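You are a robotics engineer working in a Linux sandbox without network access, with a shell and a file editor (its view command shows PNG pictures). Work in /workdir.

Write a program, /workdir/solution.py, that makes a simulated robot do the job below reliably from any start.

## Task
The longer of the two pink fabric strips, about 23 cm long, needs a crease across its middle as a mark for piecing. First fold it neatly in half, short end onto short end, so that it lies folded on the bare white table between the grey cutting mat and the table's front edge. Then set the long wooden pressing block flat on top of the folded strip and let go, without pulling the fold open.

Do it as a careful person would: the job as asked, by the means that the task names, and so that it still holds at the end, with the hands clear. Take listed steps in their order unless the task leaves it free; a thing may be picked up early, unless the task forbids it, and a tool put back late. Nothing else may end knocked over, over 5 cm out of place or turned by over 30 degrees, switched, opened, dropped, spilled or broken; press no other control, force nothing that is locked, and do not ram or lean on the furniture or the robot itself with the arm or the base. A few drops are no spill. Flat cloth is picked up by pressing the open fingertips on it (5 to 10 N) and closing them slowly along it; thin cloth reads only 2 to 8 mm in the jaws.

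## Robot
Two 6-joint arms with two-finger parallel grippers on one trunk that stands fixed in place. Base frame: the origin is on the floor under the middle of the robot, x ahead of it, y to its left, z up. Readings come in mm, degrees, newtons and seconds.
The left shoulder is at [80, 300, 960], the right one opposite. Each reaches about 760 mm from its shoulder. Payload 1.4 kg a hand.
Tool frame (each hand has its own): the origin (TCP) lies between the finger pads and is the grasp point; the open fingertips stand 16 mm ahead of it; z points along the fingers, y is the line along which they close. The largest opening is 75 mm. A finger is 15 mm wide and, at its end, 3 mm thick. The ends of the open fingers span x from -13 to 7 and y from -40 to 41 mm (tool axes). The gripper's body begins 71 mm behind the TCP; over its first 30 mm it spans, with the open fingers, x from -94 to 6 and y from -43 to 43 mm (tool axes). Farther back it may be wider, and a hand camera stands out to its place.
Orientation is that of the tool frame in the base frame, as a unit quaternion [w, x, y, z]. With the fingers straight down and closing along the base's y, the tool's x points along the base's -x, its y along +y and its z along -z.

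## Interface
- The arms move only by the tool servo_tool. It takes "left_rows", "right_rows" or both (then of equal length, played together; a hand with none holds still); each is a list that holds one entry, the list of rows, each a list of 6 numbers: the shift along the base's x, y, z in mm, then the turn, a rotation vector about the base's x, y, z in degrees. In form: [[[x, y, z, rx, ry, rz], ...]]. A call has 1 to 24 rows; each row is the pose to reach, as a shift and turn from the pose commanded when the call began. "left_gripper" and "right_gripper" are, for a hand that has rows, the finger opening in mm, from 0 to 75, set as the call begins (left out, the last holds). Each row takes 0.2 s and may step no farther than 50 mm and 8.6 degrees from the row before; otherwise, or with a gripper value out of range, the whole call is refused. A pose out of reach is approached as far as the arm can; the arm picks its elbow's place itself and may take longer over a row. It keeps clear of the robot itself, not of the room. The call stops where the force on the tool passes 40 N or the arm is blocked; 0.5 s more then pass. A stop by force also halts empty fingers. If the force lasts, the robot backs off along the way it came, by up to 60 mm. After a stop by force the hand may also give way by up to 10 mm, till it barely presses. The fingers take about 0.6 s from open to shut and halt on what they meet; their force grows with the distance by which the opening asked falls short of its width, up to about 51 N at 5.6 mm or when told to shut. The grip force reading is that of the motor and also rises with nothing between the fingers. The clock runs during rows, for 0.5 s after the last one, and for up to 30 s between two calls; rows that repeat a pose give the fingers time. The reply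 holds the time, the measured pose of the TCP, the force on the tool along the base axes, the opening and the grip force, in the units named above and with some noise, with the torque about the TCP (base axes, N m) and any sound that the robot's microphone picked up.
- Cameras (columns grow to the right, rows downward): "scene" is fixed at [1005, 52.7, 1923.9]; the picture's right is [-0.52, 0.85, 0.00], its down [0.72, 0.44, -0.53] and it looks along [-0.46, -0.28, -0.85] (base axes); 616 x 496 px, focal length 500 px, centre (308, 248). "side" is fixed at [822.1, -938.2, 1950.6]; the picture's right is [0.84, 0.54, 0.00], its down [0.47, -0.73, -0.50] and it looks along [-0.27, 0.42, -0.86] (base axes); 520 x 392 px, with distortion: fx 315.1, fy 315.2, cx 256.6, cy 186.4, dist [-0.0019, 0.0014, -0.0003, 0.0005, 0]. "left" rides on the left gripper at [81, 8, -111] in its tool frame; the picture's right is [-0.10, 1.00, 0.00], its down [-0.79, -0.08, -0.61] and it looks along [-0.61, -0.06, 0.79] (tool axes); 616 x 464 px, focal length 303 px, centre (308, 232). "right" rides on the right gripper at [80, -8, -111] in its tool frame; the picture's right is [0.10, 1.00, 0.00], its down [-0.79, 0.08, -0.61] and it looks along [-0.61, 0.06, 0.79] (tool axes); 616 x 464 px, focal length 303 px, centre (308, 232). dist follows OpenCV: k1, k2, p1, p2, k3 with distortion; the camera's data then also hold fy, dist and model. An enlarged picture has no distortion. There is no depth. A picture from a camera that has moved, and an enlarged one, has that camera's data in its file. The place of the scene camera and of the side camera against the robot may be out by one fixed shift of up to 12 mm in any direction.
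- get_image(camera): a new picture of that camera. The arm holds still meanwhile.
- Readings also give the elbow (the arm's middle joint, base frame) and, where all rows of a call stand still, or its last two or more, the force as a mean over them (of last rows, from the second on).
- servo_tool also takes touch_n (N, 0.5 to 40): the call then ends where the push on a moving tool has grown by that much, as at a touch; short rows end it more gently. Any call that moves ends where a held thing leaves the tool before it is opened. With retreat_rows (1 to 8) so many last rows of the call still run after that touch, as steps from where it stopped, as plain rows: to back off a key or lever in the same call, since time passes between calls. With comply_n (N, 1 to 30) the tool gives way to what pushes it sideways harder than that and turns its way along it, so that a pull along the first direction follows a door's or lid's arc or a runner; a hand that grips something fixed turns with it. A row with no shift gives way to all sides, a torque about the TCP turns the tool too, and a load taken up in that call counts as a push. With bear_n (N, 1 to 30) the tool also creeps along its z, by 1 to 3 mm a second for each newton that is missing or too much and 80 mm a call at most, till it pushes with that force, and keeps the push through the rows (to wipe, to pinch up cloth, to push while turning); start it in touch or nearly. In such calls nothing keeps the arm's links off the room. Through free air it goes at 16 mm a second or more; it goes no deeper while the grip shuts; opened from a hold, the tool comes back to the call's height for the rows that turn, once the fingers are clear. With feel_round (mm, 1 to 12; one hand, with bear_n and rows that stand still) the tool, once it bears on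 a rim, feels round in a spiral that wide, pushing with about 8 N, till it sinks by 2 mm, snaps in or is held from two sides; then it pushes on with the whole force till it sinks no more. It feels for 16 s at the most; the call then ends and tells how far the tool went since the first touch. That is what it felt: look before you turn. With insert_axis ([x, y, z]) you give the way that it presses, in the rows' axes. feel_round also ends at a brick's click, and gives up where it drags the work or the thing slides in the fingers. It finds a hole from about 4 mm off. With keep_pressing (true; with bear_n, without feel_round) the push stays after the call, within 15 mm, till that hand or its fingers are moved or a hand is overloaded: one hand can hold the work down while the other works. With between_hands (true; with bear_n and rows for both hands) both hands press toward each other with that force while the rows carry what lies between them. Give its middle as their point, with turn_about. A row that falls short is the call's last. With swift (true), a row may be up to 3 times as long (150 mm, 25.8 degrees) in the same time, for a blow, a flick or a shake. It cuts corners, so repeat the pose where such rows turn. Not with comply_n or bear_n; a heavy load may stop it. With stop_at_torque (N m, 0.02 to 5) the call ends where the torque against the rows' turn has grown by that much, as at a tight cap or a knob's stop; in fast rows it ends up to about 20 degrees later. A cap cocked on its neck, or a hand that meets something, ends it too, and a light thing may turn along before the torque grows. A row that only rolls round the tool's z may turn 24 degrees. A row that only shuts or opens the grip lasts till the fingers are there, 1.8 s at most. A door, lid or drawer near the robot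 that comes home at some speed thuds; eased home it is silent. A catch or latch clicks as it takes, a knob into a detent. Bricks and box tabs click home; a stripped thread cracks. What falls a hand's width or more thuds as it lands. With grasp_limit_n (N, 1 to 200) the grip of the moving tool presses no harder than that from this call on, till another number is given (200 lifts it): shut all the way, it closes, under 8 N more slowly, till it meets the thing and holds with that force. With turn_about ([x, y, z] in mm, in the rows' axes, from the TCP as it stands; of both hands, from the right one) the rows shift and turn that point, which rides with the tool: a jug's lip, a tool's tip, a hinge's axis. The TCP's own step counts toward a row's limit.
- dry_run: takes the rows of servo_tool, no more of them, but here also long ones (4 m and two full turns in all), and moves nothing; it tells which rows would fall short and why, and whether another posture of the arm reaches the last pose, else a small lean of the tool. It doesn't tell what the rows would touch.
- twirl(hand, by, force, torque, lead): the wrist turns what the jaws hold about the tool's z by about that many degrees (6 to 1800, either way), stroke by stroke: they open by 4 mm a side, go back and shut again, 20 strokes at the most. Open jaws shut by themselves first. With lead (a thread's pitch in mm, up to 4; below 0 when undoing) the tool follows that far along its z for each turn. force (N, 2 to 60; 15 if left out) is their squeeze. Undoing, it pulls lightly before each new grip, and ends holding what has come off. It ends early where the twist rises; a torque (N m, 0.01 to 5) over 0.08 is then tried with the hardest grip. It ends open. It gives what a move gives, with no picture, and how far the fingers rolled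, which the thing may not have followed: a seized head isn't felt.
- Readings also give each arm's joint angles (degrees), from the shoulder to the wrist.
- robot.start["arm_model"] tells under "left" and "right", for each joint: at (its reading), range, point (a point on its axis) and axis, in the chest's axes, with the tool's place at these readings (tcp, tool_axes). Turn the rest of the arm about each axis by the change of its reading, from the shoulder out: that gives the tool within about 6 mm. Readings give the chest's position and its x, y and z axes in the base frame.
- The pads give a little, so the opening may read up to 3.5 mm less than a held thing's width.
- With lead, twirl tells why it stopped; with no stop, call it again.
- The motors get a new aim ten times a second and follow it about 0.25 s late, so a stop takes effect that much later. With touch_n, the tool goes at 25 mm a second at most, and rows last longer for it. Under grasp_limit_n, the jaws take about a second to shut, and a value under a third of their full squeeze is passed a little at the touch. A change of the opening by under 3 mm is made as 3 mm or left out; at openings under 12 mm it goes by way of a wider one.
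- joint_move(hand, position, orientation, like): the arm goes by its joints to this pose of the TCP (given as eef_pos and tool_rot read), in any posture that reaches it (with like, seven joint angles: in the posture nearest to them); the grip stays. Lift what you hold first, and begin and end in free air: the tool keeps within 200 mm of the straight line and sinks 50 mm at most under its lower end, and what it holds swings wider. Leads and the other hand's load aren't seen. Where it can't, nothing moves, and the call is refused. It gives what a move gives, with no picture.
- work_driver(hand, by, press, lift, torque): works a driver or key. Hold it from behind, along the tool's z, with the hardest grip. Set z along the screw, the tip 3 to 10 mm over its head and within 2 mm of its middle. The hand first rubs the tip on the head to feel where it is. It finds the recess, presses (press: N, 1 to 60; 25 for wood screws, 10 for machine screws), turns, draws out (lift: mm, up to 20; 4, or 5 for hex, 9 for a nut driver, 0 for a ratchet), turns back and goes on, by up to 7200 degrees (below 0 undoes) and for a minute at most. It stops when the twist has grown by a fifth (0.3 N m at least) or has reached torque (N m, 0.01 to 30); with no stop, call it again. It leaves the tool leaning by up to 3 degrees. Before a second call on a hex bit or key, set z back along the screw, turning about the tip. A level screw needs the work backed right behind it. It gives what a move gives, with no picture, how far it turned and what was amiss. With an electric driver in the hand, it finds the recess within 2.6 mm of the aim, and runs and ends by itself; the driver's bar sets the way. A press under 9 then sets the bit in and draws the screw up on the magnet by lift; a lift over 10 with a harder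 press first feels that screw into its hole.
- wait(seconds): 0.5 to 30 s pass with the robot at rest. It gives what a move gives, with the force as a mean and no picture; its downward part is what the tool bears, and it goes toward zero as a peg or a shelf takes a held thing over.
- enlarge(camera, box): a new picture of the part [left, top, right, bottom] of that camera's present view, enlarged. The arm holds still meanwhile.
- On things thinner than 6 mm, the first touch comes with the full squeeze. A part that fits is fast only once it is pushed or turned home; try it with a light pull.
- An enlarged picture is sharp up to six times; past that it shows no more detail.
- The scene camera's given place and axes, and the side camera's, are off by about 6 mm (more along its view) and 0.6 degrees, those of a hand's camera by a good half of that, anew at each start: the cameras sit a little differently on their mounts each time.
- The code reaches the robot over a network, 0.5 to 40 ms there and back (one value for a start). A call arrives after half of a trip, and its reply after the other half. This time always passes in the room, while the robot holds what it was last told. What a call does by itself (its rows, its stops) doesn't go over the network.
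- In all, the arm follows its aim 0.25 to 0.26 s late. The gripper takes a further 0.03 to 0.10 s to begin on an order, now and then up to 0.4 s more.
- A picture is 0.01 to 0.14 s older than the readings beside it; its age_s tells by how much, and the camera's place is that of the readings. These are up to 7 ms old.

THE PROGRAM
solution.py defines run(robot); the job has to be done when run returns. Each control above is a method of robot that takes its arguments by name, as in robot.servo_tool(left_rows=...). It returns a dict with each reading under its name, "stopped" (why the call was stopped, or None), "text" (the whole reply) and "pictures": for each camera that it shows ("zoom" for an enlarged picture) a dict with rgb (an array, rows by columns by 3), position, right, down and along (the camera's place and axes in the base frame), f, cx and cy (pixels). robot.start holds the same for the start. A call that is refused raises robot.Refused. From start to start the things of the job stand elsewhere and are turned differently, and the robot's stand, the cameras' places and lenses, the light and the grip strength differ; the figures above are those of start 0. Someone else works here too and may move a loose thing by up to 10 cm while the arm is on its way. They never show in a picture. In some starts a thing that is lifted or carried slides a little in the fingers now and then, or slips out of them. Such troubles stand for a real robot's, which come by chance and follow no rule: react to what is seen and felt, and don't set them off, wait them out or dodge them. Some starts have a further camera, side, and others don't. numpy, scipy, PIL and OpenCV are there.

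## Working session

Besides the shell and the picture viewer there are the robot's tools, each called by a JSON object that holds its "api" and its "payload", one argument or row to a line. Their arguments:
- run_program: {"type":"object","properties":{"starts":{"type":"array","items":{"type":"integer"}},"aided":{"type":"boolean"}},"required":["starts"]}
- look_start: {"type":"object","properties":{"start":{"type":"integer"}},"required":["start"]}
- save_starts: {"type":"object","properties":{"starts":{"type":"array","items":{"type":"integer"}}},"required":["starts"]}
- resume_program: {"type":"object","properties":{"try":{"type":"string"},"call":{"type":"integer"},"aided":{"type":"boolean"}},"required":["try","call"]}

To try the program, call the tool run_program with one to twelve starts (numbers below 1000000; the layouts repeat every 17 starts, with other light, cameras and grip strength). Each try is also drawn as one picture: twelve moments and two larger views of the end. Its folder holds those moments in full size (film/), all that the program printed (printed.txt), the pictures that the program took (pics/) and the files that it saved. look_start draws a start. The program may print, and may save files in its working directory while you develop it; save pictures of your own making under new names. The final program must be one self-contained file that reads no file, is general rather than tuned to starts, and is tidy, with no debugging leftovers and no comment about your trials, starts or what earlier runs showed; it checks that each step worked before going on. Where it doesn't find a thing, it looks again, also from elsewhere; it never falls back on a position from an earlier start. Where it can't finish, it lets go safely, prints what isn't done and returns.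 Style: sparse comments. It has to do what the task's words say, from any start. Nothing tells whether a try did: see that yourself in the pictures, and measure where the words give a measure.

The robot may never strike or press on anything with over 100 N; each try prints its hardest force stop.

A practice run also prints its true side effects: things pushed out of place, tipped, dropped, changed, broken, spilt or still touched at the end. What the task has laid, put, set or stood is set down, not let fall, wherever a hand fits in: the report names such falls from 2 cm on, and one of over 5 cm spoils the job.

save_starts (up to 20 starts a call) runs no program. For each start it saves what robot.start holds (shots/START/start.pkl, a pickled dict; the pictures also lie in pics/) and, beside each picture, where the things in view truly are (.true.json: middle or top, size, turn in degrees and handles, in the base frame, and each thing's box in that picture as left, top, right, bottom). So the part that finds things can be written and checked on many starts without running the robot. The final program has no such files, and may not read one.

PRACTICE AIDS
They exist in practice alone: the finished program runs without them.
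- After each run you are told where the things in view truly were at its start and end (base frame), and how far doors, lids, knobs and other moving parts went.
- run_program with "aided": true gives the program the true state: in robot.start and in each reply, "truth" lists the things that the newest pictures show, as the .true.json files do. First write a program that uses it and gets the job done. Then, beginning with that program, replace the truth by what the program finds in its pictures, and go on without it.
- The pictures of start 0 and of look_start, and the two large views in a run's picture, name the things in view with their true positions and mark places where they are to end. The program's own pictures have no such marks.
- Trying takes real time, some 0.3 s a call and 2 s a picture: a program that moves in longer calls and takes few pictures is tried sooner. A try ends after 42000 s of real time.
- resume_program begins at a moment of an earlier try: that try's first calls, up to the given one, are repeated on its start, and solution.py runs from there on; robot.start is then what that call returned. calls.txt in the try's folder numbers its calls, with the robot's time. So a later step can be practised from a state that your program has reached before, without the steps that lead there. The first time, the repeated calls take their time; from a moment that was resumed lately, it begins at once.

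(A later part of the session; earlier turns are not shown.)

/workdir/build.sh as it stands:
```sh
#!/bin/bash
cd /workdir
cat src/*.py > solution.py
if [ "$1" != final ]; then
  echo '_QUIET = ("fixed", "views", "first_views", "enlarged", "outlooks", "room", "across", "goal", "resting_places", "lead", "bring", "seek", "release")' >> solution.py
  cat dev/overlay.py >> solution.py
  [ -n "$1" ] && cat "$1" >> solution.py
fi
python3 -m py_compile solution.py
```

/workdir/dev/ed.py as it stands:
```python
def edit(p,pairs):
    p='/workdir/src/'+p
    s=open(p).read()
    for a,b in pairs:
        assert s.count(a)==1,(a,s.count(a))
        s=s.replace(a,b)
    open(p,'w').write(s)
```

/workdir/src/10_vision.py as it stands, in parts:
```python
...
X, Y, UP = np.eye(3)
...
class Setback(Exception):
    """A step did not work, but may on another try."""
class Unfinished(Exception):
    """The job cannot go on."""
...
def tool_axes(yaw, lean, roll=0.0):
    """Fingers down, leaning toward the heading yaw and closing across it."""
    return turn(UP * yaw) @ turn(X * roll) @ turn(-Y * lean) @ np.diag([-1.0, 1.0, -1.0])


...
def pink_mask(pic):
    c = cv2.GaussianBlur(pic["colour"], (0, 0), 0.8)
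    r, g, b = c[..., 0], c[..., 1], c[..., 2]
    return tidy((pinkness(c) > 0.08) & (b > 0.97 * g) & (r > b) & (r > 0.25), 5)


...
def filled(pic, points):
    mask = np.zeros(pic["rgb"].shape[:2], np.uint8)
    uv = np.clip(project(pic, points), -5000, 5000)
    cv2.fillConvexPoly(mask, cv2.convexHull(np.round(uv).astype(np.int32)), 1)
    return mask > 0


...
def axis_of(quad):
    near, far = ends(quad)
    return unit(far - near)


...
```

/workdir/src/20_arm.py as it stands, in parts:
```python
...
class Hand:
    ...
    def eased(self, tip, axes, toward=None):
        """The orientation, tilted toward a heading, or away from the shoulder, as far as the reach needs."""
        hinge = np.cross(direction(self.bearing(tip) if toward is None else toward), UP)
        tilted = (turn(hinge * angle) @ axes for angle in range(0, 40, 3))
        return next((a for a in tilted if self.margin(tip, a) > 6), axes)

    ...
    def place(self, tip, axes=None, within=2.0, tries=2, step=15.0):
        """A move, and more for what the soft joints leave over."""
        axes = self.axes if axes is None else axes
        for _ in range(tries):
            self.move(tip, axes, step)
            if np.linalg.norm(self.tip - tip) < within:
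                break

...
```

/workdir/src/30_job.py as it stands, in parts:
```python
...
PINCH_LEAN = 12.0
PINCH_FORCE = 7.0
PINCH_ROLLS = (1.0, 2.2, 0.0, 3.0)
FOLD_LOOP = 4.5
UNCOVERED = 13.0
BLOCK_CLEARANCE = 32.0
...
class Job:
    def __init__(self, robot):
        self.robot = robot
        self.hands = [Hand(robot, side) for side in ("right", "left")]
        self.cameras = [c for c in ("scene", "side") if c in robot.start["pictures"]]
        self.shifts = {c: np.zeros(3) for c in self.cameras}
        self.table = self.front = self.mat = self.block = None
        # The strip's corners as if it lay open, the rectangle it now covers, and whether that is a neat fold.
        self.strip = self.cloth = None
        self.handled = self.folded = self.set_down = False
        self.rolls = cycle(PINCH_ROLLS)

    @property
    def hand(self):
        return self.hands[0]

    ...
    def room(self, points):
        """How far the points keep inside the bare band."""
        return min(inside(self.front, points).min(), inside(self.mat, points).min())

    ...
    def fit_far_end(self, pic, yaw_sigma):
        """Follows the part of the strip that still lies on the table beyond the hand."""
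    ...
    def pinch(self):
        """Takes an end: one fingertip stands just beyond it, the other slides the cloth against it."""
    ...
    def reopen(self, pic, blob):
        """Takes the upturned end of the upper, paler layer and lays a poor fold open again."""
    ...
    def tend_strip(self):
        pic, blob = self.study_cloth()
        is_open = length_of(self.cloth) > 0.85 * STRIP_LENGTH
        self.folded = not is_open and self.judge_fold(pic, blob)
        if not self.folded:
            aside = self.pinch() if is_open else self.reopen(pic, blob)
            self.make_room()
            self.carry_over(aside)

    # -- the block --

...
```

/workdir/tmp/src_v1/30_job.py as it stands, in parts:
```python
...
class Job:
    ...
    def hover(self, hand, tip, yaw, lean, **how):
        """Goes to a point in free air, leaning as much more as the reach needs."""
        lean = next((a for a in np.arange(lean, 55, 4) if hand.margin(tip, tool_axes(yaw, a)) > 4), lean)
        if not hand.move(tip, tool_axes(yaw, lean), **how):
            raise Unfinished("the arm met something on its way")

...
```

```bash
cd /workdir && cat -n src/10_vision.py
```

```text
     1	"""Fold the long pink strip in half and set the wooden pressing block on the fold."""
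     2	from collections import namedtuple
     3	from contextlib import suppress
     4	from itertools import cycle, islice, product
     5	
     6	import cv2
     7	import numpy as np
     8	from scipy import ndimage
     9	from scipy.optimize import least_squares
    10	from scipy.spatial.transform import Rotation
    11	
    12	STRIP_LENGTH = 230.0
    13	BLOCK_LENGTH, BLOCK_WIDE, BLOCK_NARROW, BLOCK_HEIGHT = 200.0, 68.0, 53.0, 40.0
    14	TIP = np.array([0.0, 0.0, 16.0])
    15	X, Y, UP = np.eye(3)
    16	
    17	Block = namedtuple("Block", "foot axes score")
    18	Line = namedtuple("Line", "point inward")
    19	
    20	
    21	class Setback(Exception):
    22	    """A step did not work, but may on another try."""
    23	
    24	
    25	class Unfinished(Exception):
    26	    """The job cannot go on."""
    27	
    28	
    29	# ---- geometry ----
    30	
    31	def unit(v):
    32	    return np.asarray(v, float) / (np.linalg.norm(v) + 1e-12)
    33	
    34	
    35	def flat(v):
    36	    return np.asarray(v, float) * [1, 1, 0]
    37	
    38	
    39	def turn(degrees):
    40	    return Rotation.from_rotvec(degrees, degrees=True).as_matrix()
    41	
    42	
    43	def turn_of(R):
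    44	    return Rotation.from_matrix(R).as_rotvec(degrees=True)
    45	
    46	
    47	def heading(v):
    48	    return np.degrees(np.arctan2(v[1], v[0]))
    49	
    50	
    51	def direction(yaw):
    52	    return turn(UP * yaw) @ X
    53	
    54	
    55	def wrap(angle, period=360):
    56	    return (angle + period / 2) % period - period / 2
    57	
    58	
    59	def tool_axes(yaw, lean, roll=0.0):
    60	    """Fingers down, leaning toward the heading yaw and closing across it."""
    61	    return turn(UP * yaw) @ turn(X * roll) @ turn(-Y * lean) @ np.diag([-1.0, 1.0, -1.0])
    62	
    63	
    64	def project(pic, points):
    65	    d = np.asarray(points, float) - pic["position"]
    66	    depth = np.maximum(d @ pic["along"], 5.0)
    67	    return np.stack([pic["cx"] + pic["f"] * (d @ pic["right"]) / depth,
    68	                     pic["cy"] + pic["f"] * (d @ pic["down"]) / depth], -1)
    69	
    70	
    71	def on_plane(pic, uv, z):
    72	    uv = (np.asarray(uv, float) - [pic["cx"], pic["cy"]]) / pic["f"]
    73	    ray = pic["along"] + uv[..., :1] * pic["right"] + uv[..., 1:] * pic["down"]
    74	    return pic["position"] + ray * (z - pic["position"][2]) / np.minimum(ray[..., 2:], -0.02)
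    75	
    76	
    77	def moved(pic, R=np.eye(3), pivot=np.zeros(3), shift=np.zeros(3)):
    78	    axes = {k: R @ pic[k] for k in ("right", "down", "along")}
    79	    return {**pic, **axes, "position": pivot + R @ (pic["position"] - pivot) + shift}
    80	
    81	
    82	def hull_gap(points, p, n):
    83	    """Signed distances of border points p, with normals n, from the like-facing sides of a convex hull."""
    84	    poly = points[cv2.convexHull(points.astype(np.float32), returnPoints=False)[:, 0]]
    85	    t = np.roll(poly, -1, 0) - poly
    86	    sides = np.c_[t[:, 1], -t[:, 0]] / (np.linalg.norm(t, axis=1, keepdims=True) + 1e-9)
    87	    gap = p @ sides.T - (sides * poly).sum(1)
    88	    facing = n @ sides.T
    89	    return np.where(facing > np.minimum(0.75, facing.max(1, keepdims=True) - 0.01), gap, -1e9).max(1)
    90	
    91	
    92	def gap_between(a, b):
    93	    """Distance on the table between two convex things; negative if they overlap."""
    94	    hulls = [cv2.convexHull(p[:, :2].astype(np.float32)) for p in (a, b)]
    95	    return min(-cv2.pointPolygonTest(h, tuple(map(float, p)), True) for h, o in (hulls, hulls[::-1]) for p in o[:, 0])
    96	
    97	
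    98	def robust_fit(gaps, sigma, scales):
    99	    """Parameters, each held near zero by its sigma, that bring most gaps to zero."""
   100	    sigma = np.asarray(sigma, float)
   101	    x = np.zeros(len(sigma))
   102	    for scale in scales:
   103	        def residual(x):
   104	            g = gaps(x * sigma)
   105	            return np.r_[np.sign(g) * np.sqrt(np.log1p((g / scale) ** 2)) * np.sqrt(60 / len(g)), x]
   106	        x = least_squares(residual, x, max_nfev=25, ftol=1e-4).x
   107	    return x * sigma
   108	
   109	
   110	# ---- pictures ----
   111	
   112	def balanced(pic):
   113	    """Adds the picture scaled so that the white table reads 1 in each colour."""
   114	    rgb = pic["rgb"].astype(np.float32)
   115	    few = rgb[::4, ::4].reshape(-1, 3)
   116	    white = np.median(few[few.min(1) >= np.percentile(few.min(1), 75)], axis=0)
   117	    return {**pic, "colour": rgb / np.maximum(white, 1)}
   118	
   119	
   120	def sample(image, uv):
   121	    return ndimage.map_coordinates(image, [uv[..., 1], uv[..., 0]], order=1, mode="nearest")
   122	
   123	
   124	def pinkness(c):
   125	    return (c[..., 0] + 0.5 * c[..., 2] - 1.5 * c[..., 1]) / (c.sum(-1) + 0.1)
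   126	
   127	
   128	def woodness(c):
   129	    return (c[..., 0] - c[..., 2]) / (c.sum(-1) + 0.1)
   130	
   131	
   132	def tidy(mask, close):
   133	    mask = cv2.morphologyEx(mask.astype(np.uint8), cv2.MORPH_CLOSE, np.ones((close, close), np.uint8))
   134	    return cv2.morphologyEx(mask, cv2.MORPH_OPEN, np.ones((3, 3), np.uint8)) > 0
   135	
   136	
   137	def pink_mask(pic):
   138	    c = cv2.GaussianBlur(pic["colour"], (0, 0), 0.8)
   139	    r, g, b = c[..., 0], c[..., 1], c[..., 2]
   140	    return tidy((pinkness(c) > 0.08) & (b > 0.97 * g) & (r > b) & (r > 0.25), 5)
   141	
   142	
   143	def face_up(pic):
   144	    """Where the cloth shows its deep pink face, not its pale back."""
   145	    return cv2.GaussianBlur(pinkness(pic["colour"]), (0, 0), 2) > 0.25
   146	
   147	
   148	def wood_mask(pic):
   149	    c = cv2.GaussianBlur(pic["colour"], (0, 0), 0.8)
   150	    r, g, b = c[..., 0], c[..., 1], c[..., 2]
   151	    return tidy((woodness(c) > 0.06) & (g > 1.08 * b) & (r > g) & (b > 0.46 * r) & (r > 0.2), 3)
   152	
   153	
   154	def blobs(mask, least):
   155	    count, labels, stats, _ = cv2.connectedComponentsWithStats(mask.astype(np.uint8))
   156	    return [labels == k for k in np.argsort(-stats[:, 4]) if k and stats[k, 4] >= least]
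   157	
   158	
   159	def pixels(mask):
   160	    return np.argwhere(mask)[:, ::-1].astype(float)
   161	
   162	
   163	def filled(pic, points):
   164	    mask = np.zeros(pic["rgb"].shape[:2], np.uint8)
   165	    uv = np.clip(project(pic, points), -5000, 5000)
   166	    cv2.fillConvexPoly(mask, cv2.convexHull(np.round(uv).astype(np.int32)), 1)
   167	    return mask > 0
   168	
   169	
   170	def outline(pic, mask, tone, brighter):
   171	    """Sub-pixel border points and outward normals of a mask, where nothing dark hides its edge."""
   172	    found = cv2.findContours(mask.astype(np.uint8), cv2.RETR_EXTERNAL, cv2.CHAIN_APPROX_NONE)[0]
   173	    contours = [c[:, 0].astype(float) for c in found if len(c) > 20]
   174	    if not contours:
   175	        return np.zeros((0, 2)), np.zeros((0, 2))
   176	    p = np.vstack(contours)
   177	    t = np.vstack([np.roll(c, -4, 0) - np.roll(c, 4, 0) for c in contours])
   178	    n = np.c_[-t[:, 1], t[:, 0]] / (np.linalg.norm(t, axis=1, keepdims=True) + 1e-9)
   179	    steps = np.arange(-6, 5.01, 0.5)
   180	    across = p[:, None] + steps[:, None] * n[:, None]
   181	    profile = sample(tone(pic["colour"]), across)
   182	    inner, outer = profile[:, :5].mean(1), profile[:, -4:].mean(1)
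   183	    level = (profile - outer[:, None]) / np.maximum(inner - outer, 1e-3)[:, None]
   184	    shift = steps[0] - 0.25 + 0.5 * np.clip((level - 0.3) / 0.4, 0, 1).sum(1)
   185	    light = sample(pic["colour"].mean(2), across)
   186	    keep = (light[:, -6:].min(1) > brighter * np.median(light[:, :5])) & (inner - outer > 0.04) & (abs(shift) < 3.5)
   187	    keep &= (p > 5).all(1) & (p < np.array(mask.shape[::-1]) - 6).all(1)
   188	    return (p + shift[:, None] * n)[keep], n[keep]
   189	
   190	
   191	def laid_out(pic, p, n, z):
   192	    """Border points and their normals, carried from the picture onto a level plane."""
   193	    points = on_plane(pic, p, z)
   194	    t = on_plane(pic, p + np.c_[-n[:, 1], n[:, 0]], z) - points
   195	    normals = np.c_[t[:, 1], -t[:, 0]] / (np.linalg.norm(t, axis=1, keepdims=True) + 1e-9)
   196	    normals *= np.sign((normals * (on_plane(pic, p + n, z) - points)[:, :2]).sum(1))[:, None]
   197	    return points[:, :2], normals
   198	
   199	
   200	# ---- the strip and the table ----
   201	
   202	def ends(quad):
   203	    return quad[:2].mean(0), quad[2:].mean(0)
   204	
   205	
   206	def axis_of(quad):
   207	    near, far = ends(quad)
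   208	    return unit(far - near)
   209	
   210	
   211	def length_of(quad):
   212	    return np.linalg.norm(np.subtract(*ends(quad)))
   213	
   214	
   215	def width_of(quad):
   216	    return cv2.contourArea(quad[:, :2].astype(np.float32)) / length_of(quad)
   217	
   218	
   219	def rectangle(points, z):
   220	    box = cv2.boxPoints(cv2.minAreaRect(points[:, :2].astype(np.float32))).astype(float)
   221	    if np.linalg.norm(box[0] - box[1]) > np.linalg.norm(box[1] - box[2]):
   222	        box = np.roll(box, 1, 0)
   223	    return np.c_[box, np.full(4, z)]
   224	
   225	
   226	def open_strip(pic):
   227	    """Corners of the long strip lying open on the white table; its length gives its distance."""
   228	    z = pic["position"][2] - 1000
   229	    for blob in blobs(pink_mask(pic), 120):
   230	        box = rectangle(on_plane(pic, pixels(blob), z), z)
   231	        around = ndimage.binary_dilation(blob, iterations=7) & ~ndimage.binary_dilation(blob, iterations=3)
   232	        p, n = outline(pic, blob, pinkness, 0.85)
   233	        if not 2.8 < length_of(box) / width_of(box) < 4.6 or len(p) < 40 or np.median(pic["colour"][around]) < 0.65:
   234	            continue
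   235	        p, n = laid_out(pic, p, n, z)
   236	        mm = length_of(box) / STRIP_LENGTH
   237	        x = robust_fit(lambda x: hull_gap(box[:, :2] + x.reshape(4, 2) * mm, p, n) / mm, [20] * 8, (4, 1))
   238	        quad = box + np.c_[x.reshape(4, 2) * mm, np.zeros(4)]
   239	        good = p[abs(hull_gap(quad[:, :2], p, n)) < 2.5 * mm]
   240	        rim = np.vstack([np.linspace(a, b, 12)[1:-1, :2] for a, b in zip(quad, np.roll(quad, -1, 0))])
   241	        seen = np.linalg.norm(rim[:, None] - good, axis=2).min(1, initial=1e9) < 6 * mm
   242	        if seen.reshape(4, -1).mean(1).min() >= 0.5 and 3.2 < length_of(quad) / width_of(quad) < 4.2:
   243	            return pic["position"] + (quad - pic["position"]) * STRIP_LENGTH / length_of(quad)
   244	    return None
   245	
   246	
   247	def cloth_near(pic, place, reach=200):
   248	    """The largest pink patch whose middle lies within reach of a place on the table."""
   249	    for blob in blobs(pink_mask(pic), 120):
   250	        if np.linalg.norm(on_plane(pic, pixels(blob).mean(0), place[2]) - place) < reach:
   251	            return blob
   252	    return None
   253	
   254	
   255	def white_edge(pic, middle, side):
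   256	    """The nearest long line, before (side -1) or behind (+1) the middle, at which the white table ends."""
   257	    c = cv2.GaussianBlur(pic["colour"], (0, 0), 0.8)
   258	    white = np.log(c.min(2) + 0.05) - 3 * abs(woodness(c))
   259	    white[ndimage.binary_dilation(pink_mask(pic), iterations=2)] = 0
   260	    offsets, along = np.arange(-20, 330, 2.0), np.arange(-260, 261, 8.0)
   261	    best = None
   262	    for yaw in np.arange(-12, 12.1, 1):
   263	        out = side * direction(yaw)
   264	        grid = middle + offsets[:, None, None] * out + along[:, None] * direction(yaw + 90)
   265	        values = sample(white, project(pic, grid))
   266	        # Stretches that the arm hides are dark on both sides and tell nothing.
   267	        falls = np.where(values[:-5] > -0.7, values[:-5] - values[5:], np.nan)
   268	        falls[np.isnan(falls).mean(1) > 0.7] = 0
   269	        drop = np.nanpercentile(falls, 30, axis=1)
   270	        k = int(np.argmax(drop > 0.2))
   271	        k += int(np.argmax(drop[k:k + 8]))
   272	        score = np.clip(values[k] - values[k + 5], 0, 0.4).mean() - offsets[k] / 500
   273	        if drop[k] > 0.2 and (best is None or score > best[0]):
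   274	            best = score, Line(middle + (offsets[k] + 5) * out, -out)
   275	    return best and best[1]
   276	
   277	
   278	def inside(line, points):
   279	    return (points - line.point) @ line.inward
   280	
   281	
   282	# ---- the block ----
   283	
   284	def block_shape(corner=13.0, edge=5.0):
   285	    points = []
   286	    for (end, width), side in product(((1, BLOCK_WIDE), (-1, BLOCK_NARROW)), (1, -1)):
   287	        for a, (z, inset) in product(np.radians([0, 30, 60, 90]),
   288	                                     ((0, 2), (2, 0), (BLOCK_HEIGHT - edge, 0), (BLOCK_HEIGHT, 0.6 * edge))):
   289	            points.append([end * (BLOCK_LENGTH / 2 - corner + (corner - inset) * np.cos(a)),
   290	                           side * (width / 2 - corner + (corner - inset) * np.sin(a)), z])
   291	    return np.array(points)
   292	
   293	
   294	BLOCK_SHAPE = block_shape()
   295	
   296	
   297	def level_block(foot, yaw):
   298	    return Block(foot, turn(UP * yaw), 0)
   299	
   300	
   301	def yaw_of(block):
   302	    return heading(block.axes[:, 0])
   303	
   304	
   305	def block_points(block):
   306	    return BLOCK_SHAPE @ block.axes.T + block.foot
   307	
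   308	
   309	def carried(block, R, pivot, shift=0):
   310	    return block._replace(foot=pivot + R @ (block.foot - pivot) + shift, axes=R @ block.axes)
   311	
   312	
   313	def fit_block(pic, p, n, block, pivot, sigma):
   314	    """Shifts the block along its own axes and turns it about the pivot till it fits the border points."""
   315	    p, n = p[::1 + len(p) // 300], n[::1 + len(p) // 300]
   316	    scale = pic["f"] / np.linalg.norm(block.foot - pic["position"])
   317	
   318	    def posed(x):
   319	        return carried(block, turn(block.axes @ x[3:]), pivot, block.axes @ x[:3])
   320	
   321	    def gaps(x):
   322	        return hull_gap(project(pic, block_points(posed(x))), p, n) / scale
   323	
   324	    x = robust_fit(gaps, sigma, (12, 3, 1))
   325	    return posed(x)._replace(score=np.exp(-(gaps(x) / (2.3 + 1 / scale)) ** 2).mean())
   326	
   327	
   328	def find_block(pic, z, front, guess=None):
   329	    """The pose of the block on the table at height z that best explains a wood-coloured patch."""
   330	    height, width = pic["rgb"].shape[:2]
   331	    ground = on_plane(pic, np.stack(np.meshgrid(np.arange(width), np.arange(height)), -1), z)
   332	    # The floor and the table's trim are wood-coloured too; slivers of them are opened away.
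   333	    over_table = inside(front, ground) > 5
   334	    sliver = cv2.getStructuringElement(cv2.MORPH_ELLIPSE, (int(14 * pic["f"] / (pic["position"][2] - z)) | 1,) * 2)
   335	    wood = cv2.morphologyEx((wood_mask(pic) & over_table).astype(np.uint8), cv2.MORPH_OPEN, sliver) > 0
   336	    visible = over_table & (wood | (pic["colour"].max(2) > 0.4))
   337	    sigma = [80, 80, 5, 2, 2, 30] if "tip" in pic else [80, 80, 0.1, 0.01, 0.01, 30]
   338	    best = None
   339	    for blob in blobs(wood, 150)[:5]:
   340	        box = rectangle(on_plane(pic, pixels(blob)[::3], z + BLOCK_HEIGHT / 2), z)
   341	        if not (60 < length_of(box) < 420 and 25 < width_of(box) < 160):
   342	            continue
   343	        if guess is not None and np.linalg.norm(box.mean(0) - guess.foot) > 200:
   344	            continue
   345	        p, n = outline(pic, blob, woodness, 0.5)
   346	        keep = sample(over_table.astype(np.float32), p + 3 * n) > 0.9
   347	        if keep.sum() < 40:
   348	            continue
   349	        starts = [(box.mean(0), heading(axis_of(box)))]
   350	        if guess is not None:
   351	            starts.append((guess.foot, yaw_of(guess)))
   352	        for (foot, yaw), flip in product(starts, (0, 180)):
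   353	            block = fit_block(pic, p[keep], n[keep], level_block(foot, yaw + flip), pic.get("tip", foot), sigma)
   354	            shape = filled(pic, block_points(block))
   355	            overlap = (shape & blob).sum() / max(((shape & visible & (blob | ~wood)) | blob).sum(), 1)
   356	            if (shape & blob).sum() > 0.3 * shape.sum() and (best is None or block.score * overlap > best.score):
   357	                best = block._replace(score=block.score * overlap)
   358	    return best if best is not None and best.score > 0.5 else None
   359	
   360	
   361	def held_block(pic, block):
   362	    """Where the block now sits between the fingers: it can only slide and pivot in their plane."""
   363	    near = ndimage.binary_dilation(filled(pic, block_points(block)), iterations=15)
   364	    p, n = outline(pic, wood_mask(pic) & near, woodness, 0.5)
   365	    if len(p) < 60:
   366	        return block
   367	    seen = fit_block(pic, p, n, block, pic["tip"], [4, 1, 10, 0.5, 3, 0.5])
   368	    return seen if seen.score > 0.5 else block
```

```bash
cd /workdir && sed -n 255,340p src/30_job.py; cat dev/p_faults.py; cat dev/overlay.py; cat dev/summ.py
```

```text
    # -- folding --

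    def pinch(self):
        """Takes an end: one fingertip stands just beyond it, the other slides the cloth against it."""
        hand, roll = self.hand, next(self.rolls)
        if axis_of(self.strip) @ (self.block.foot - self.strip.mean(0)) < 0:
            self.strip = np.roll(self.strip, 2, 0)
        yaw, along = self.across(self.strip), axis_of(self.strip)

        def spot():
            return ends(self.strip)[0] + along * (PINCH_OPEN / 2 - PINCH_BEYOND) + 2 * direction(yaw)

        def look(*doubts):
            if not self.fit_strip(hand.look(), *doubts):
                raise Setback("the strip did not lie where it had been seen")

        axes = tool_axes(yaw, PINCH_LEAN, roll * np.sign(along @ direction(yaw + 90)))
        axes = hand.eased(spot() + 18 * UP, axes, yaw)
        hand.hover(spot() + 50 * along + 65 * UP, yaw, PINCH_LEAN, PINCH_OPEN)
        look(30, 4, 1, 2)
        hand.place(spot() + 18 * UP, axes, 3)
        look(10, 3, 0.7, 1)
        hand.place(spot() + (15 if self.handled else 11) * UP, axes, 1.5)
        if not hand.land(PINCH_FORCE, self.table - 12):
            raise Setback("the table was not felt where it was seen")
        self.table = self.strip[:, 2] = hand.tip[2] - 1.5
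        self.fit_strip(hand.look(), 10, 0.3, 0.8, 1)
        aside = (hand.tip - ends(self.strip)[0]) @ direction(yaw)
        self.handled = True
        hand.grip(0, 8, **hand.pressing(PINCH_FORCE))
        return aside

    def reopen(self, pic, blob):
        """Takes the upturned end of the upper, paler layer and lays a poor fold open again."""
        hand = self.hand
        pale = blobs(tidy(blob & ~face_up(pic), 3), 500)
        if not pale:
            raise Setback("the upper layer of the fold could not be made out")
        points = on_plane(pic, pixels(pale[0]), self.table + 3)
        yaw = heading(axis_of(self.strip))
        along = direction(yaw + wrap(heading(axis_of(rectangle(points, 0))) - yaw, 90))
        reach = np.percentile(points @ along, 99)
        lip = points[points @ along > reach - 30].mean(0)
        lip += along * (reach - 5 - lip @ along)
        yaw = hand.facing(lip, heading(along) + 90, 180)
        axes = hand.eased(lip + 14 * UP, tool_axes(yaw, PINCH_LEAN), yaw)
        hand.hover(lip + 35 * UP, yaw, PINCH_LEAN, 30)
        hand.place(lip + 14 * UP, axes, 2)
        hand.place(lip + UP, axes, 1.2, 4, 4)
        aside = (hand.tip - lip) @ direction(yaw)
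        hand.grip(0)
        self.lead(0.5 * length_of(self.strip), 88)
        self.check_held(hand.look(), 15)
        self.lead(length_of(self.strip) - 5, 30)
        return aside

    def lead(self, short, height, aside=0.0, tries=1):
        """Brings the held end over the strip's middle line, that far short of the far end."""
        yaw = self.across(self.strip)
        tip = ends(self.strip)[1] - short * axis_of(self.strip) + aside * direction(yaw) + height * UP
        self.hand.place(tip, self.hand.eased(tip, tool_axes(yaw, PINCH_LEAN), yaw), 2, tries, 5 if height < 20 else 9)

    def check_held(self, pic, yaw_sigma):
        u, v = project(pic, pic["tip"]).astype(int)
        if pink_mask(pic)[v - 20:v + 20, u - 20:u + 20].mean() < 0.04:
            raise Setback("the strip's end was not held")
        if not self.fit_far_end(pic, yaw_sigma):
            raise Setback("the strip's other end was lost from view")

    def make_room(self):
        """Draws the strip along the table till the fold will lie in the bare band and clear of the block."""
        along, block = axis_of(self.strip), block_points(self.block)
        half = np.vstack([self.strip[2:], self.strip[2:] - along * STRIP_LENGTH / 2])
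        shifts = [-back * along + side * np.cross(UP, along)
                  for back, side in product(range(0, 121, 10), range(-90, 91, 10)) if back >= abs(side)]
        shifts.sort(key=lambda s: np.linalg.norm(s) + 0.3 * max(s @ self.front.inward, 0))
        shift = next((s for s in shifts if self.room(half + s) > 15
                      and gap_between(self.strip + s - 8 * along, block) > BLOCK_CLEARANCE), np.zeros(3))
        if shift.any():
            self.hand.move(flat(self.hand.tip) + (self.table + 30) * UP, step=8)
            self.hand.move(self.hand.tip + shift, step=8)
            self.strip = self.strip + shift
            self.cloth = self.cloth + shift

    def lay_down(self, short, aside):
_S = int(_os.getcwd().split("start")[-1].split("_")[0].split("/")[0])
_MODE = _S % 6
_state = {"done": False}
_lead = Job.lead
def _lead2(self, short, height, aside=0.0, tries=1):
    if not _state["done"] and _MODE == 3 and height < 50:
        aside += 22
    if not _state["done"] and _MODE == 4 and height < 50:
        aside -= 22
    _lead(self, short, height, aside, tries)
    if not _state["done"] and (_MODE, height) in ((0, 50), (1, 88), (2, 42)):
        _state["done"] = True
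        self.hand.grip(14); self.hand.grip(0)
        log("FAULT dropped")
Job.lead = _lead2
_lay = Job.lay_down
def _lay2(self, short, aside):
    r = _lay(self, short, aside)
    if not _state["done"] and _MODE == 5:
        self.lead(-5, 11, aside, 2)
    if _MODE >= 3:
        _state["done"] = True
    return r
Job.lay_down = _lay2


# ======== dev overlay ========
import pickle as _pickle, time as _time, traceback as _tb
np.set_printoptions(precision=1, suppress=True, linewidth=220)
_F = open("log.txt", "w")
_PICS = []
_REPLAY = None
import os as _os
def variant(robot, starts):
    xs = [_pickle.load(open(f"/workdir/shots/{n}/start.pkl", "rb"))["pictures"]["scene"]["position"] for n in starts]
    return int(np.argmin(np.linalg.norm(np.array(xs) - robot.start["pictures"]["scene"]["position"], axis=1)))
def log(*a):
    print(*a, file=_F, flush=True)
def _short(v):
    if isinstance(v, dict): return "pic"
    if isinstance(v, Hand): return v.side
    if isinstance(v, Block): return f"Block({_short(v.foot)} yaw {yaw_of(v):.1f} tilt {np.degrees(np.cross(UP, v.axes[:, 2])) @ v.axes[:, :2]} s {v.score:.2f})"
    if isinstance(v, np.ndarray) and v.dtype == bool: return "mask"
    if isinstance(v, np.ndarray): return str(v.round(1).tolist()) if v.size <= 12 and v.shape != (3, 3) else "arr"
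    if isinstance(v, (float, np.floating)): return f"{v:.2f}"
    if isinstance(v, (tuple, list)): return "(" + ", ".join(_short(x) for x in v[:8]) + ")"
    return str(v)
def _trace(owner, name, extra=None):
    f = owner[name] if isinstance(owner, dict) else getattr(owner, name, None)
    if f is None: return
    def g(*a, **k):
        try:
            r = f(*a, **k)
        except Exception as e:
            if not getattr(e, "told", 0):
                e.told = 1
                log(f"! {name}: {e!r}" if isinstance(e, (Setback, Unfinished)) else _tb.format_exc())
                print(f"! {name}: {e!r}"[:130])
            raise
        log(f"> {name} -> {_short(r)}", extra(*a) if extra else "")
        return r
    if isinstance(owner, dict): owner[name] = g
    else: setattr(owner, name, g)
class _Spy:
    def __init__(s, robot):
        s.r, s.start, s.Refused, s.n, s.seen = robot, robot.start, robot.Refused, 0, {}
        s.old, s.all = [], []
        if _REPLAY:
            s.start, old = _pickle.load(open(f"/workdir/runs/{_REPLAY[0]}/replies.pkl", "rb"))
            s.old = old[:_REPLAY[1]]
    def true(s, name):
        return next(v for k, v in s.seen.items() if name in k)
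    def __getattr__(s, name):
        def call(**k):
            if s.n < len(s.old):
                r = s.old[s.n]
            else:
                r = getattr(s.r, name)(**k)
            s.n += 1
            s.all.append(r)
            s.last = r
            if name == "servo_tool":
                side = "right" if "right_rows" in k else "left"
                rows = k[side + "_rows"][0]
                log(f"  #{s.n} t={r['time']} {side[0]} n={len(rows)} d={np.array(rows[-1])} g={k.get(side + '_gripper')} b={k.get('bear_n')} tcp={r[side + '_eef_pos']} F={r.get(side + '_mean force', r[side + '_wrist_force'])} w={r[side + '_width']}/{r[side + '_finger_force']}",
                    "REACH" if "out of reach" in r["text"] else "", (r["stopped"] or "")[:110])
            elif name != "wait":
                log(f"  #{s.n} {name} {k.get('camera')}")
            for o in r.get("truth") or []:
                d = (o.get("own_corners"), o["top_z"]) if "pink" in o["name"] else (o["centre"], o["yaw"], o["tilt"]) if "clapper" in o["name"] else None
                if d and s.seen.get(o["name"]) != d:
                    s.seen[o["name"]] = d
                    log("    TRUE", o["name"][:9], str(d).replace(".0", ""))
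            return r
        return call
_look = Hand.look
def _look2(self):
    pic = _look(self)
    _PICS.append((self.robot.n, {k: v for k, v in pic.items() if k != "colour"}, self.tip, self.axes, self.width))
    return pic
Hand.look = _look2
for _n in ("find_block", "open_strip", "white_edge", "held_block"):
    _trace(globals(), _n)
for _n in [n for n in vars(Job) if callable(getattr(Job, n)) and not n.startswith("_") and n not in _QUIET]:
    _trace(Job, _n, (lambda j, *a: f"ends={_short(ends(j.strip))} skew={j.hand.skew} tip={j.hand.tip}") if _n.startswith("fit") or _n == "pinch"
           else (lambda j, h: f"{_short(j.block)} skew={h.skew}") if _n == "see_block"
           else (lambda j, *a: f"mid={j.cloth.mean(0)} yaw={heading(axis_of(j.cloth)):.1f} L={length_of(j.cloth) - length_of(j.strip) / 2:.1f} W={width_of(j.cloth) - width_of(j.strip):.1f}") if _n == "judge_fold" else None)
_run = run
def run(robot):
    t = _time.process_time()
    spy = _Spy(robot)
    try:
        _run(spy)
    finally:
        _pickle.dump((dict(spy.start), spy.all), open("replies.pkl", "wb"))
        log("cwd", _os.getcwd())
        log("cpu", round(_time.process_time() - t, 1))
        _pickle.dump(_PICS, open("pics.pkl", "wb"))
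import sys,glob,re,ast,numpy as np
for pat in sys.argv[1:]:
  for r in sorted(glob.glob(f'/workdir/runs/{pat}_*'),key=lambda r:int(r.split('start')[-1])):
    L=open(r+'/log.txt').read().splitlines()
    c=[l for l in L if 'TRUE long' in l]; b=[l for l in L if 'TRUE wooden' in l]
    n=int(r.split('start')[-1])
    out=f"{r.split('/')[-1]} L{n%17:<2}"
    if c and b:
        q,top=ast.literal_eval(c[-1].split('pink ')[1]); q=np.array(q,float)[:,:2]
        ctr,yaw,tilt=ast.literal_eval(b[-1].split('pr ')[1])
        d=np.linalg.norm(q[0]-q[3]),np.linalg.norm(q[1]-q[2])
        a=np.array([np.cos(np.radians(yaw)),np.sin(np.radians(yaw))]); e=q.mean(0)-np.array(ctr[:2]); a*=np.sign(a@e)
        over=(q[:2].mean(0)-q[2:].mean(0))@a; s=np.array([-a[1],a[0]])
        out+=f" corners {d[0]:.0f},{d[1]:.0f} w {np.linalg.norm(q[0]-q[1]):.0f}/{np.linalg.norm(q[2]-q[3]):.0f} 01-23 along {over:+.0f} side {(q[:2].mean(0)-q[2:].mean(0))@s:+.0f} top {top} | blk z{ctr[2]} tilt {tilt} along {57.5-e@a:+.0f} side {e@s:+.0f} |"
    out+=" J:"+" ".join(re.sub(r'.*-> (\w)\w* .*(L=\S+) (W=\S+)',r'\1 \2 \3',l) for l in L if l.startswith('> judge_fold'))
    out+=" pinch%d"%sum(l.startswith('> pinch') for l in L)+" take%d"%sum(l.startswith('> take_block') for l in L)
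    if any(' l n=' in l for l in L): out+=" LEFT"
    if any('REACH' in l for l in L): out+=" REACH%d"%sum('REACH' in l for l in L)
    print(out)
```

```bash
cd /workdir && PYTHONPATH=dev python3 - <<'EOF'
from ed import edit
edit('30_job.py',[
('''        lip = points[points @ along > reach - 30].mean(0)
        lip += along * (reach - 5 - lip @ along)
''','''        near, sideways = points[points @ along > reach - 30], np.cross(UP, along)
        lip = (reach - 5) * along + np.percentile(near @ sideways, [1, 99]).mean() * sideways + self.table * UP
'''),
('''        hand.place(lip + 14 * UP, axes, 2)
        hand.place(lip + UP, axes, 1.2, 4, 4)
''','''        hand.place(lip + 17 * UP, axes, 2)
        hand.place(lip + next(self.lip_heights) * UP, axes, 1.2, 4, 4)
'''),
('''        axes = hand.eased(lip + 14 * UP, tool_axes(yaw, PINCH_LEAN), yaw)
        hand.hover(lip + 35 * UP, yaw, PINCH_LEAN, 30)
''','''        axes = hand.eased(lip + 17 * UP, tool_axes(yaw, PINCH_LEAN), yaw)
        hand.hover(lip + 38 * UP, yaw, PINCH_LEAN, 30)
'''),
('''PINCH_ROLLS = (1.0, 2.2, 0.0, 3.0)
''','''PINCH_ROLLS = (1.0, 2.2, 0.0, 3.0)
LIP_HEIGHTS = (7.0, 4.5, 6.0)
'''),
('''        self.rolls = cycle(PINCH_ROLLS)
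''','''        self.rolls, self.lip_heights = cycle(PINCH_ROLLS), cycle(LIP_HEIGHTS)
        self.fold_tries = 0
'''),
('''        if not self.fit_far_end(pic, yaw_sigma):
            raise Setback("the strip's other end was lost from view")
''','''        if not self.fit_far_end(pic, yaw_sigma):
            raise Setback("the strip's other end was lost from view")
        end = filled(pic, np.vstack([self.strip[2:], self.strip[2:] - 50 * axis_of(self.strip)]))
        if (end & pink_mask(pic)).sum() <= 0.7 * end.sum():
            raise Setback("the strip's other end did not stay on the table")
'''),
('''        self.hand.place(tip, self.hand.eased(tip, tool_axes(yaw, PINCH_LEAN), yaw), 2, tries, 5 if height < 20 else 9)
''','''        if self.room(tip[None]) < -40:
            raise Setback("the strip ran out of the bare band")
        self.hand.place(tip, self.hand.eased(tip, tool_axes(yaw, PINCH_LEAN), yaw), 2, tries, 5 if height < 20 else 9)
'''),
('''        if not self.folded:
            aside = self.pinch() if is_open else self.reopen(pic, blob)
''','''        if not self.folded:
            self.fold_tries += 1
            if self.fold_tries > 10:
                raise Unfinished("the fold did not come out neat")
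            aside = self.pinch() if is_open else self.reopen(pic, blob)
'''),
])
EOF
./build.sh dev/p_faults.py; grep -n "room" src/30_job.py | head; python3 - <<'EOF'
import json,glob
# how far do open strips reach out of the band at the starts?
print(glob.glob('/workdir/shots/0/*'))
EOF
```

```text
147:    def room(self, points):
256:        return neat and uncovered <= UNCOVERED and self.room(self.cloth) > 0
318:        if self.room(tip[None]) < -40:
332:    def make_room(self):
339:        shift = next((s for s in shifts if self.room(half + s) > 15
383:            self.make_room()
399:            if (self.room(points) > 15 and gap_between(points, self.cloth) > BLOCK_CLEARANCE
['/workdir/shots/0/start.pkl', '/workdir/shots/0/pics']
```

{"api": "run_program", "payload": {
  "starts": [301,307,313,309,310,311,308,306],
  "aided": true
}}

```text
start 301: the program ran to its end; ended at 92 s after 84 calls; force stops 0; side effects: none; picture: runs/027_start301/film.png
truly, at the start (base frame, mm): long pink fabric strip middle [470.0, -268.0, 880.0], its own corners [[458.0, -386.0, 880.0], [520.0, -375.0, 880.0], [482.0, -154.0, 880.0], [420.0, -157.0, 880.0]], 100% lying open; cutting table front strip top [425.0, -450.0, 880.0], turned -90.0 degrees; wooden pressing clapper middle [400.0, -48.0, 900.0], turned -165.0 degrees
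truly, at the end (base frame, mm): long pink fabric strip middle [444.0, -233.0, 880.0], its own corners [[394.0, -196.0, 881.0], [453.0, -172.0, 881.0], [459.0, -176.0, 880.0], [397.0, -187.0, 880.0]], 54% lying open; cutting table front strip top [425.0, -450.0, 880.0], turned -90.0 degrees; wooden pressing clapper middle [441.0, -221.0, 901.0], turned 109.0 degrees
! check_held: Setback("the strip's end was not held")

start 307: the program ran to its end; ended at 128 s after 108 calls; force stops 0; side effects: none; picture: runs/027_start307/film.png
truly, at the start (base frame, mm): long pink fabric strip middle [470.0, -318.0, 880.0], its own corners [[458.0, -436.0, 880.0], [520.0, -425.0, 880.0], [482.0, -204.0, 880.0], [420.0, -207.0, 880.0]], 100% lying open; cutting table front strip top [425.0, -500.0, 880.0], turned -90.0 degrees; wooden pressing clapper middle [414.0, -69.0, 900.0], turned 110.0 degrees
truly, at the end (base frame, mm): long pink fabric strip middle [436.0, -281.0, 880.0], its own corners [[382.0, -251.0, 881.0], [437.0, -220.0, 881.0], [437.0, -221.0, 880.0], [380.0, -245.0, 880.0]], 54% lying open; cutting table front strip top [425.0, -500.0, 880.0], turned -90.0 degrees; wooden pressing clapper middle [442.0, -292.0, 901.0], turned -61.0 degrees
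! check_held: Setback("the strip's end was not held")
! carry_block: Setback('the block slid in the fingers')

start 313: the program ran to its end; ended at 95 s after 88 calls; force stops 0; side effects: none; picture: runs/027_start313/film.png
truly, at the start (base frame, mm): long pink fabric strip middle [470.0, -318.0, 880.0], its own corners [[458.0, -436.0, 880.0], [520.0, -425.0, 880.0], [482.0, -204.0, 880.0], [420.0, -207.0, 880.0]], 100% lying open; cutting table front strip top [425.0, -500.0, 880.0], turned -90.0 degrees; wooden pressing clapper middle [467.0, -68.0, 900.0], turned -92.0 degrees
truly, at the end (base frame, mm): long pink fabric strip middle [456.0, -279.0, 880.0], its own corners [[414.0, -235.0, 881.0], [475.0, -222.0, 881.0], [477.0, -220.0, 880.0], [415.0, -223.0, 880.0]], 55% lying open; cutting table front strip top [425.0, -500.0, 880.0], turned -90.0 degrees; wooden pressing clapper middle [454.0, -289.0, 901.0], turned -80.0 degrees
! check_held: Setback("the strip's end was not held")

start 309: the program ran to its end; ended at 134 s after 114 calls; force stops 0; side effects: none; picture: runs/027_start309/film.png
truly, at the start (base frame, mm): long pink fabric strip middle [470.0, -318.0, 880.0], its own corners [[458.0, -436.0, 880.0], [520.0, -425.0, 880.0], [482.0, -204.0, 880.0], [420.0, -207.0, 880.0]], 100% lying open; cutting table front strip top [425.0, -500.0, 880.0], turned -90.0 degrees; wooden pressing clapper middle [422.0, -86.0, 900.0], turned -86.0 degrees
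truly, at the end (base frame, mm): long pink fabric strip middle [463.0, -295.0, 880.0], its own corners [[413.0, -254.0, 881.0], [473.0, -232.0, 881.0], [473.0, -237.0, 880.0], [412.0, -254.0, 880.0]], 53% lying open; cutting table front strip top [425.0, -500.0, 880.0], turned -90.0 degrees; wooden pressing clapper middle [467.0, -311.0, 901.0], turned -69.0 degrees
! carry_block: Setback('the right arm was stopped in row 4 (right hand): the held thing left the tool; the commanded pose is now t

start 310: the program ran to its end; ended at 115 s after 106 calls; force stops 0; side effects: none; picture: runs/027_start310/film.png
truly, at the start (base frame, mm): long pink fabric strip middle [470.0, -318.0, 880.0], its own corners [[458.0, -436.0, 880.0], [520.0, -425.0, 880.0], [482.0, -204.0, 880.0], [420.0, -207.0, 880.0]], 100% lying open; cutting table front strip top [425.0, -500.0, 880.0], turned -90.0 degrees; wooden pressing clapper middle [492.0, -92.0, 900.0], turned -103.0 degrees
truly, at the end (base frame, mm): long pink fabric strip middle [459.0, -305.0, 880.0], its own corners [[410.0, -264.0, 881.0], [471.0, -245.0, 881.0], [481.0, -248.0, 880.0], [419.0, -252.0, 880.0]], 56% lying open; cutting table front strip top [425.0, -500.0, 880.0], turned -90.0 degrees; wooden pressing clapper middle [464.0, -307.0, 901.0], turned -76.0 degrees
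! take_block: Setback('the block was moved')

start 311: the program ran to its end; ended at 110 s after 93 calls; force stops 0; side effects: none; picture: runs/027_start311/film.png
truly, at the start (base frame, mm): long pink fabric strip middle [470.0, -318.0, 880.0], its own corners [[458.0, -436.0, 880.0], [520.0, -425.0, 880.0], [482.0, -204.0, 880.0], [420.0, -207.0, 880.0]], 100% lying open; cutting table front strip top [425.0, -500.0, 880.0], turned -90.0 degrees; wooden pressing clapper middle [500.0, -15.0, 900.0], turned 92.0 degrees
truly, at the end (base frame, mm): long pink fabric strip middle [454.0, -271.0, 880.0], its own corners [[412.0, -220.0, 881.0], [474.0, -208.0, 881.0], [478.0, -220.0, 880.0], [415.0, -222.0, 880.0]], 56% lying open; cutting table front strip top [425.0, -500.0, 880.0], turned -90.0 degrees; wooden pressing clapper middle [460.0, -283.0, 901.0], turned 99.0 degrees

start 308: the program ran to its end; ended at 98 s after 88 calls; force stops 0; side effects: none; picture: runs/027_start308/film.png
truly, at the start (base frame, mm): long pink fabric strip middle [470.0, -318.0, 880.0], its own corners [[458.0, -436.0, 880.0], [520.0, -425.0, 880.0], [482.0, -204.0, 880.0], [420.0, -207.0, 880.0]], 100% lying open; cutting table front strip top [425.0, -500.0, 880.0], turned -90.0 degrees; wooden pressing clapper middle [396.0, -117.0, 900.0], turned -15.0 degrees
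truly, at the end (base frame, mm): long pink fabric strip middle [459.0, -276.0, 880.0], its own corners [[419.0, -223.0, 881.0], [481.0, -213.0, 882.0], [480.0, -224.0, 880.0], [418.0, -228.0, 880.0]], 57% lying open; cutting table front strip top [425.0, -500.0, 880.0], turned -90.0 degrees; wooden pressing clapper middle [457.0, -286.0, 901.0], turned -81.0 degrees

start 306: the program ran to its end; ended at 108 s after 101 calls; force stops 0; side effects: none; picture: runs/027_start306/film.png
truly, at the start (base frame, mm): long pink fabric strip middle [470.0, -318.0, 880.0], its own corners [[458.0, -436.0, 880.0], [520.0, -425.0, 880.0], [482.0, -204.0, 880.0], [420.0, -207.0, 880.0]], 100% lying open; cutting table front strip top [425.0, -500.0, 880.0], turned -90.0 degrees; wooden pressing clapper middle [446.0, 33.0, 900.0], turned 71.0 degrees
truly, at the end (base frame, mm): long pink fabric strip middle [435.0, -267.0, 880.0], its own corners [[394.0, -216.0, 881.0], [446.0, -214.0, 881.0], [460.0, -214.0, 880.0], [398.0, -215.0, 880.0]], 54% lying open; cutting table front strip top [425.0, -500.0, 880.0], turned -90.0 degrees; wooden pressing clapper middle [438.0, -276.0, 901.0], turned 102.0 degrees
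! check_held: Setback("the strip's end was not held")
! take_block: Setback('the block was moved')
```

```bash
cd /workdir && python3 dev/summ.py 027 && grep -n "FAULT\|^! " runs/027_start*/log.txt | cut -c1-200 && cat tmp/t14.py
```

```text
027_start301 L12 corners 9,7 w 64/63 01-23 along -1 side +5 top 881 | blk z901 tilt 0 along +16 side +2 | J:F L=41.5 W=-1.3 T L=-1.1 W=-0.8 pinch1 take1
027_start306 L0  corners 4,14 w 52/62 01-23 along +1 side +9 top 881 | blk z901 tilt 0 along -5 side +0 | J:T L=0.8 W=2.3 pinch2 take1
027_start307 L1  corners 6,1 w 63/62 01-23 along -3 side +0 top 881 | blk z901 tilt 0 along -9 side +1 | J:F L=42.7 W=-1.2 T L=-0.4 W=-0.5 T L=-0.8 W=-2.3 pinch1 take2
027_start308 L2  corners 5,11 w 63/62 01-23 along +8 side -2 top 882 | blk z901 tilt 0 along -7 side -3 | J:F L=10.7 W=1.0 T L=-5.4 W=-1.8 pinch1 take1
027_start309 L3  corners 1,5 w 64/63 01-23 along +2 side -1 top 881 | blk z901 tilt 0 along -14 side -1 | J:F L=-3.9 W=19.9 T L=-2.5 W=1.3 T L=-2.5 W=1.1 pinch1 take2 REACH2
027_start310 L4  corners 15,10 w 64/62 01-23 along -2 side +10 top 881 | blk z901 tilt 0 along -0 side +5 | J:F L=2.7 W=19.4 T L=2.0 W=3.2 pinch1 take1 REACH1
027_start311 L5  corners 4,13 w 63/63 01-23 along +7 side +2 top 881 | blk z901 tilt 0 along -10 side +5 | J:F L=8.3 W=-0.4 T L=-2.2 W=1.4 pinch1 take1 REACH1
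027_start313 L7  corners 12,3 w 62/62 01-23 along -7 side +3 top 881 | blk z901 tilt 0 along -7 side -2 | J:F L=41.6 W=-1.1 T L=1.1 W=-0.4 pinch1 take1
runs/027_start301/log.txt:51:FAULT dropped
runs/027_start301/log.txt:53:! check_held: Setback("the strip's end was not held")
runs/027_start306/log.txt:49:FAULT dropped
runs/027_start306/log.txt:52:! check_held: Setback("the strip's end was not held")
runs/027_start306/log.txt:132:! take_block: Setback('the block was moved')
runs/027_start307/log.txt:50:FAULT dropped
runs/027_start307/log.txt:52:! check_held: Setback("the strip's end was not held")
runs/027_start307/log.txt:137:! carry_block: Setback('the block slid in the fingers')
runs/027_start308/log.txt:55:FAULT dropped
runs/027_start309/log.txt:173:! carry_block: Setback('the right arm was stopped in row 4 (right hand): the held thing left the tool; the commanded pose is now the measured one')
runs/027_start310/log.txt:153:! take_block: Setback('the block was moved')
runs/027_start313/log.txt:49:FAULT dropped
runs/027_start313/log.txt:51:! check_held: Setback("the strip's end was not held")
import pickle,numpy as np,cv2,glob,sys,json,re,ast
exec(open('src/10_vision.py').read())
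ims=[]
for r in sorted(sum([glob.glob(f'runs/{p}_*') for p in sys.argv[1:]],[])):
    L=open(r+'/log.txt').read().splitlines(); P={p[0]:p for p in pickle.load(open(r+'/pics.pkl','rb'))}
    n=None
    for i,l in enumerate(L):
        m=re.match(r'  #(\d+) get_image (right|left)',l)
        if m: n=int(m[1])
        if 'TRUE long' in l: q,top=ast.literal_eval(l.split('pink ')[1]); q=np.array(q,float)
        if l.startswith('> judge_fold'):
            m=re.search(r'mid=\[(.*)\] yaw=(\S+) L=(\S+)',l); mid=np.array(m[1].split(),float); along=direction(float(m[2]))
            pic=balanced(P[n][1]); blob=cloth_near(pic,mid)
            tone=cv2.GaussianBlur(pinkness(pic['colour']),(0,0),2)
            core=ndimage.binary_erosion(blob,iterations=3)
            pts=on_plane(pic,pixels(core),mid[2]+2); a=(pts-mid)@along; b=(pts-mid)@np.cross(UP,along); t=tone[core]
            base=np.median(t[(abs(a)<25)&(abs(b)<20)])
            deep=(t>base+0.07)&(a>0)&(abs(b)<22)
            area=deep.sum()/((abs(a-45)<5)&(abs(b)<22)).sum()*10
            print(r[5:],f'rel {(q[:2].mean(0)-q[2:].mean(0))@along:+.0f} L={m[3]} base {base:.3f} max {np.percentile(t,99.5):.3f} exposed {area:.1f}')
            u,v=project(pic,mid).astype(int); ims.append(cv2.copyMakeBorder(pic['rgb'],100,100,100,100,0)[v+25:v+175,u-25:u+225,::-1])
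while len(ims)%7: ims.append(0*ims[0])
cv2.imwrite('tmp/a.png',np.vstack([np.hstack(ims[i:i+7]) for i in range(0,len(ims),7)]))
```

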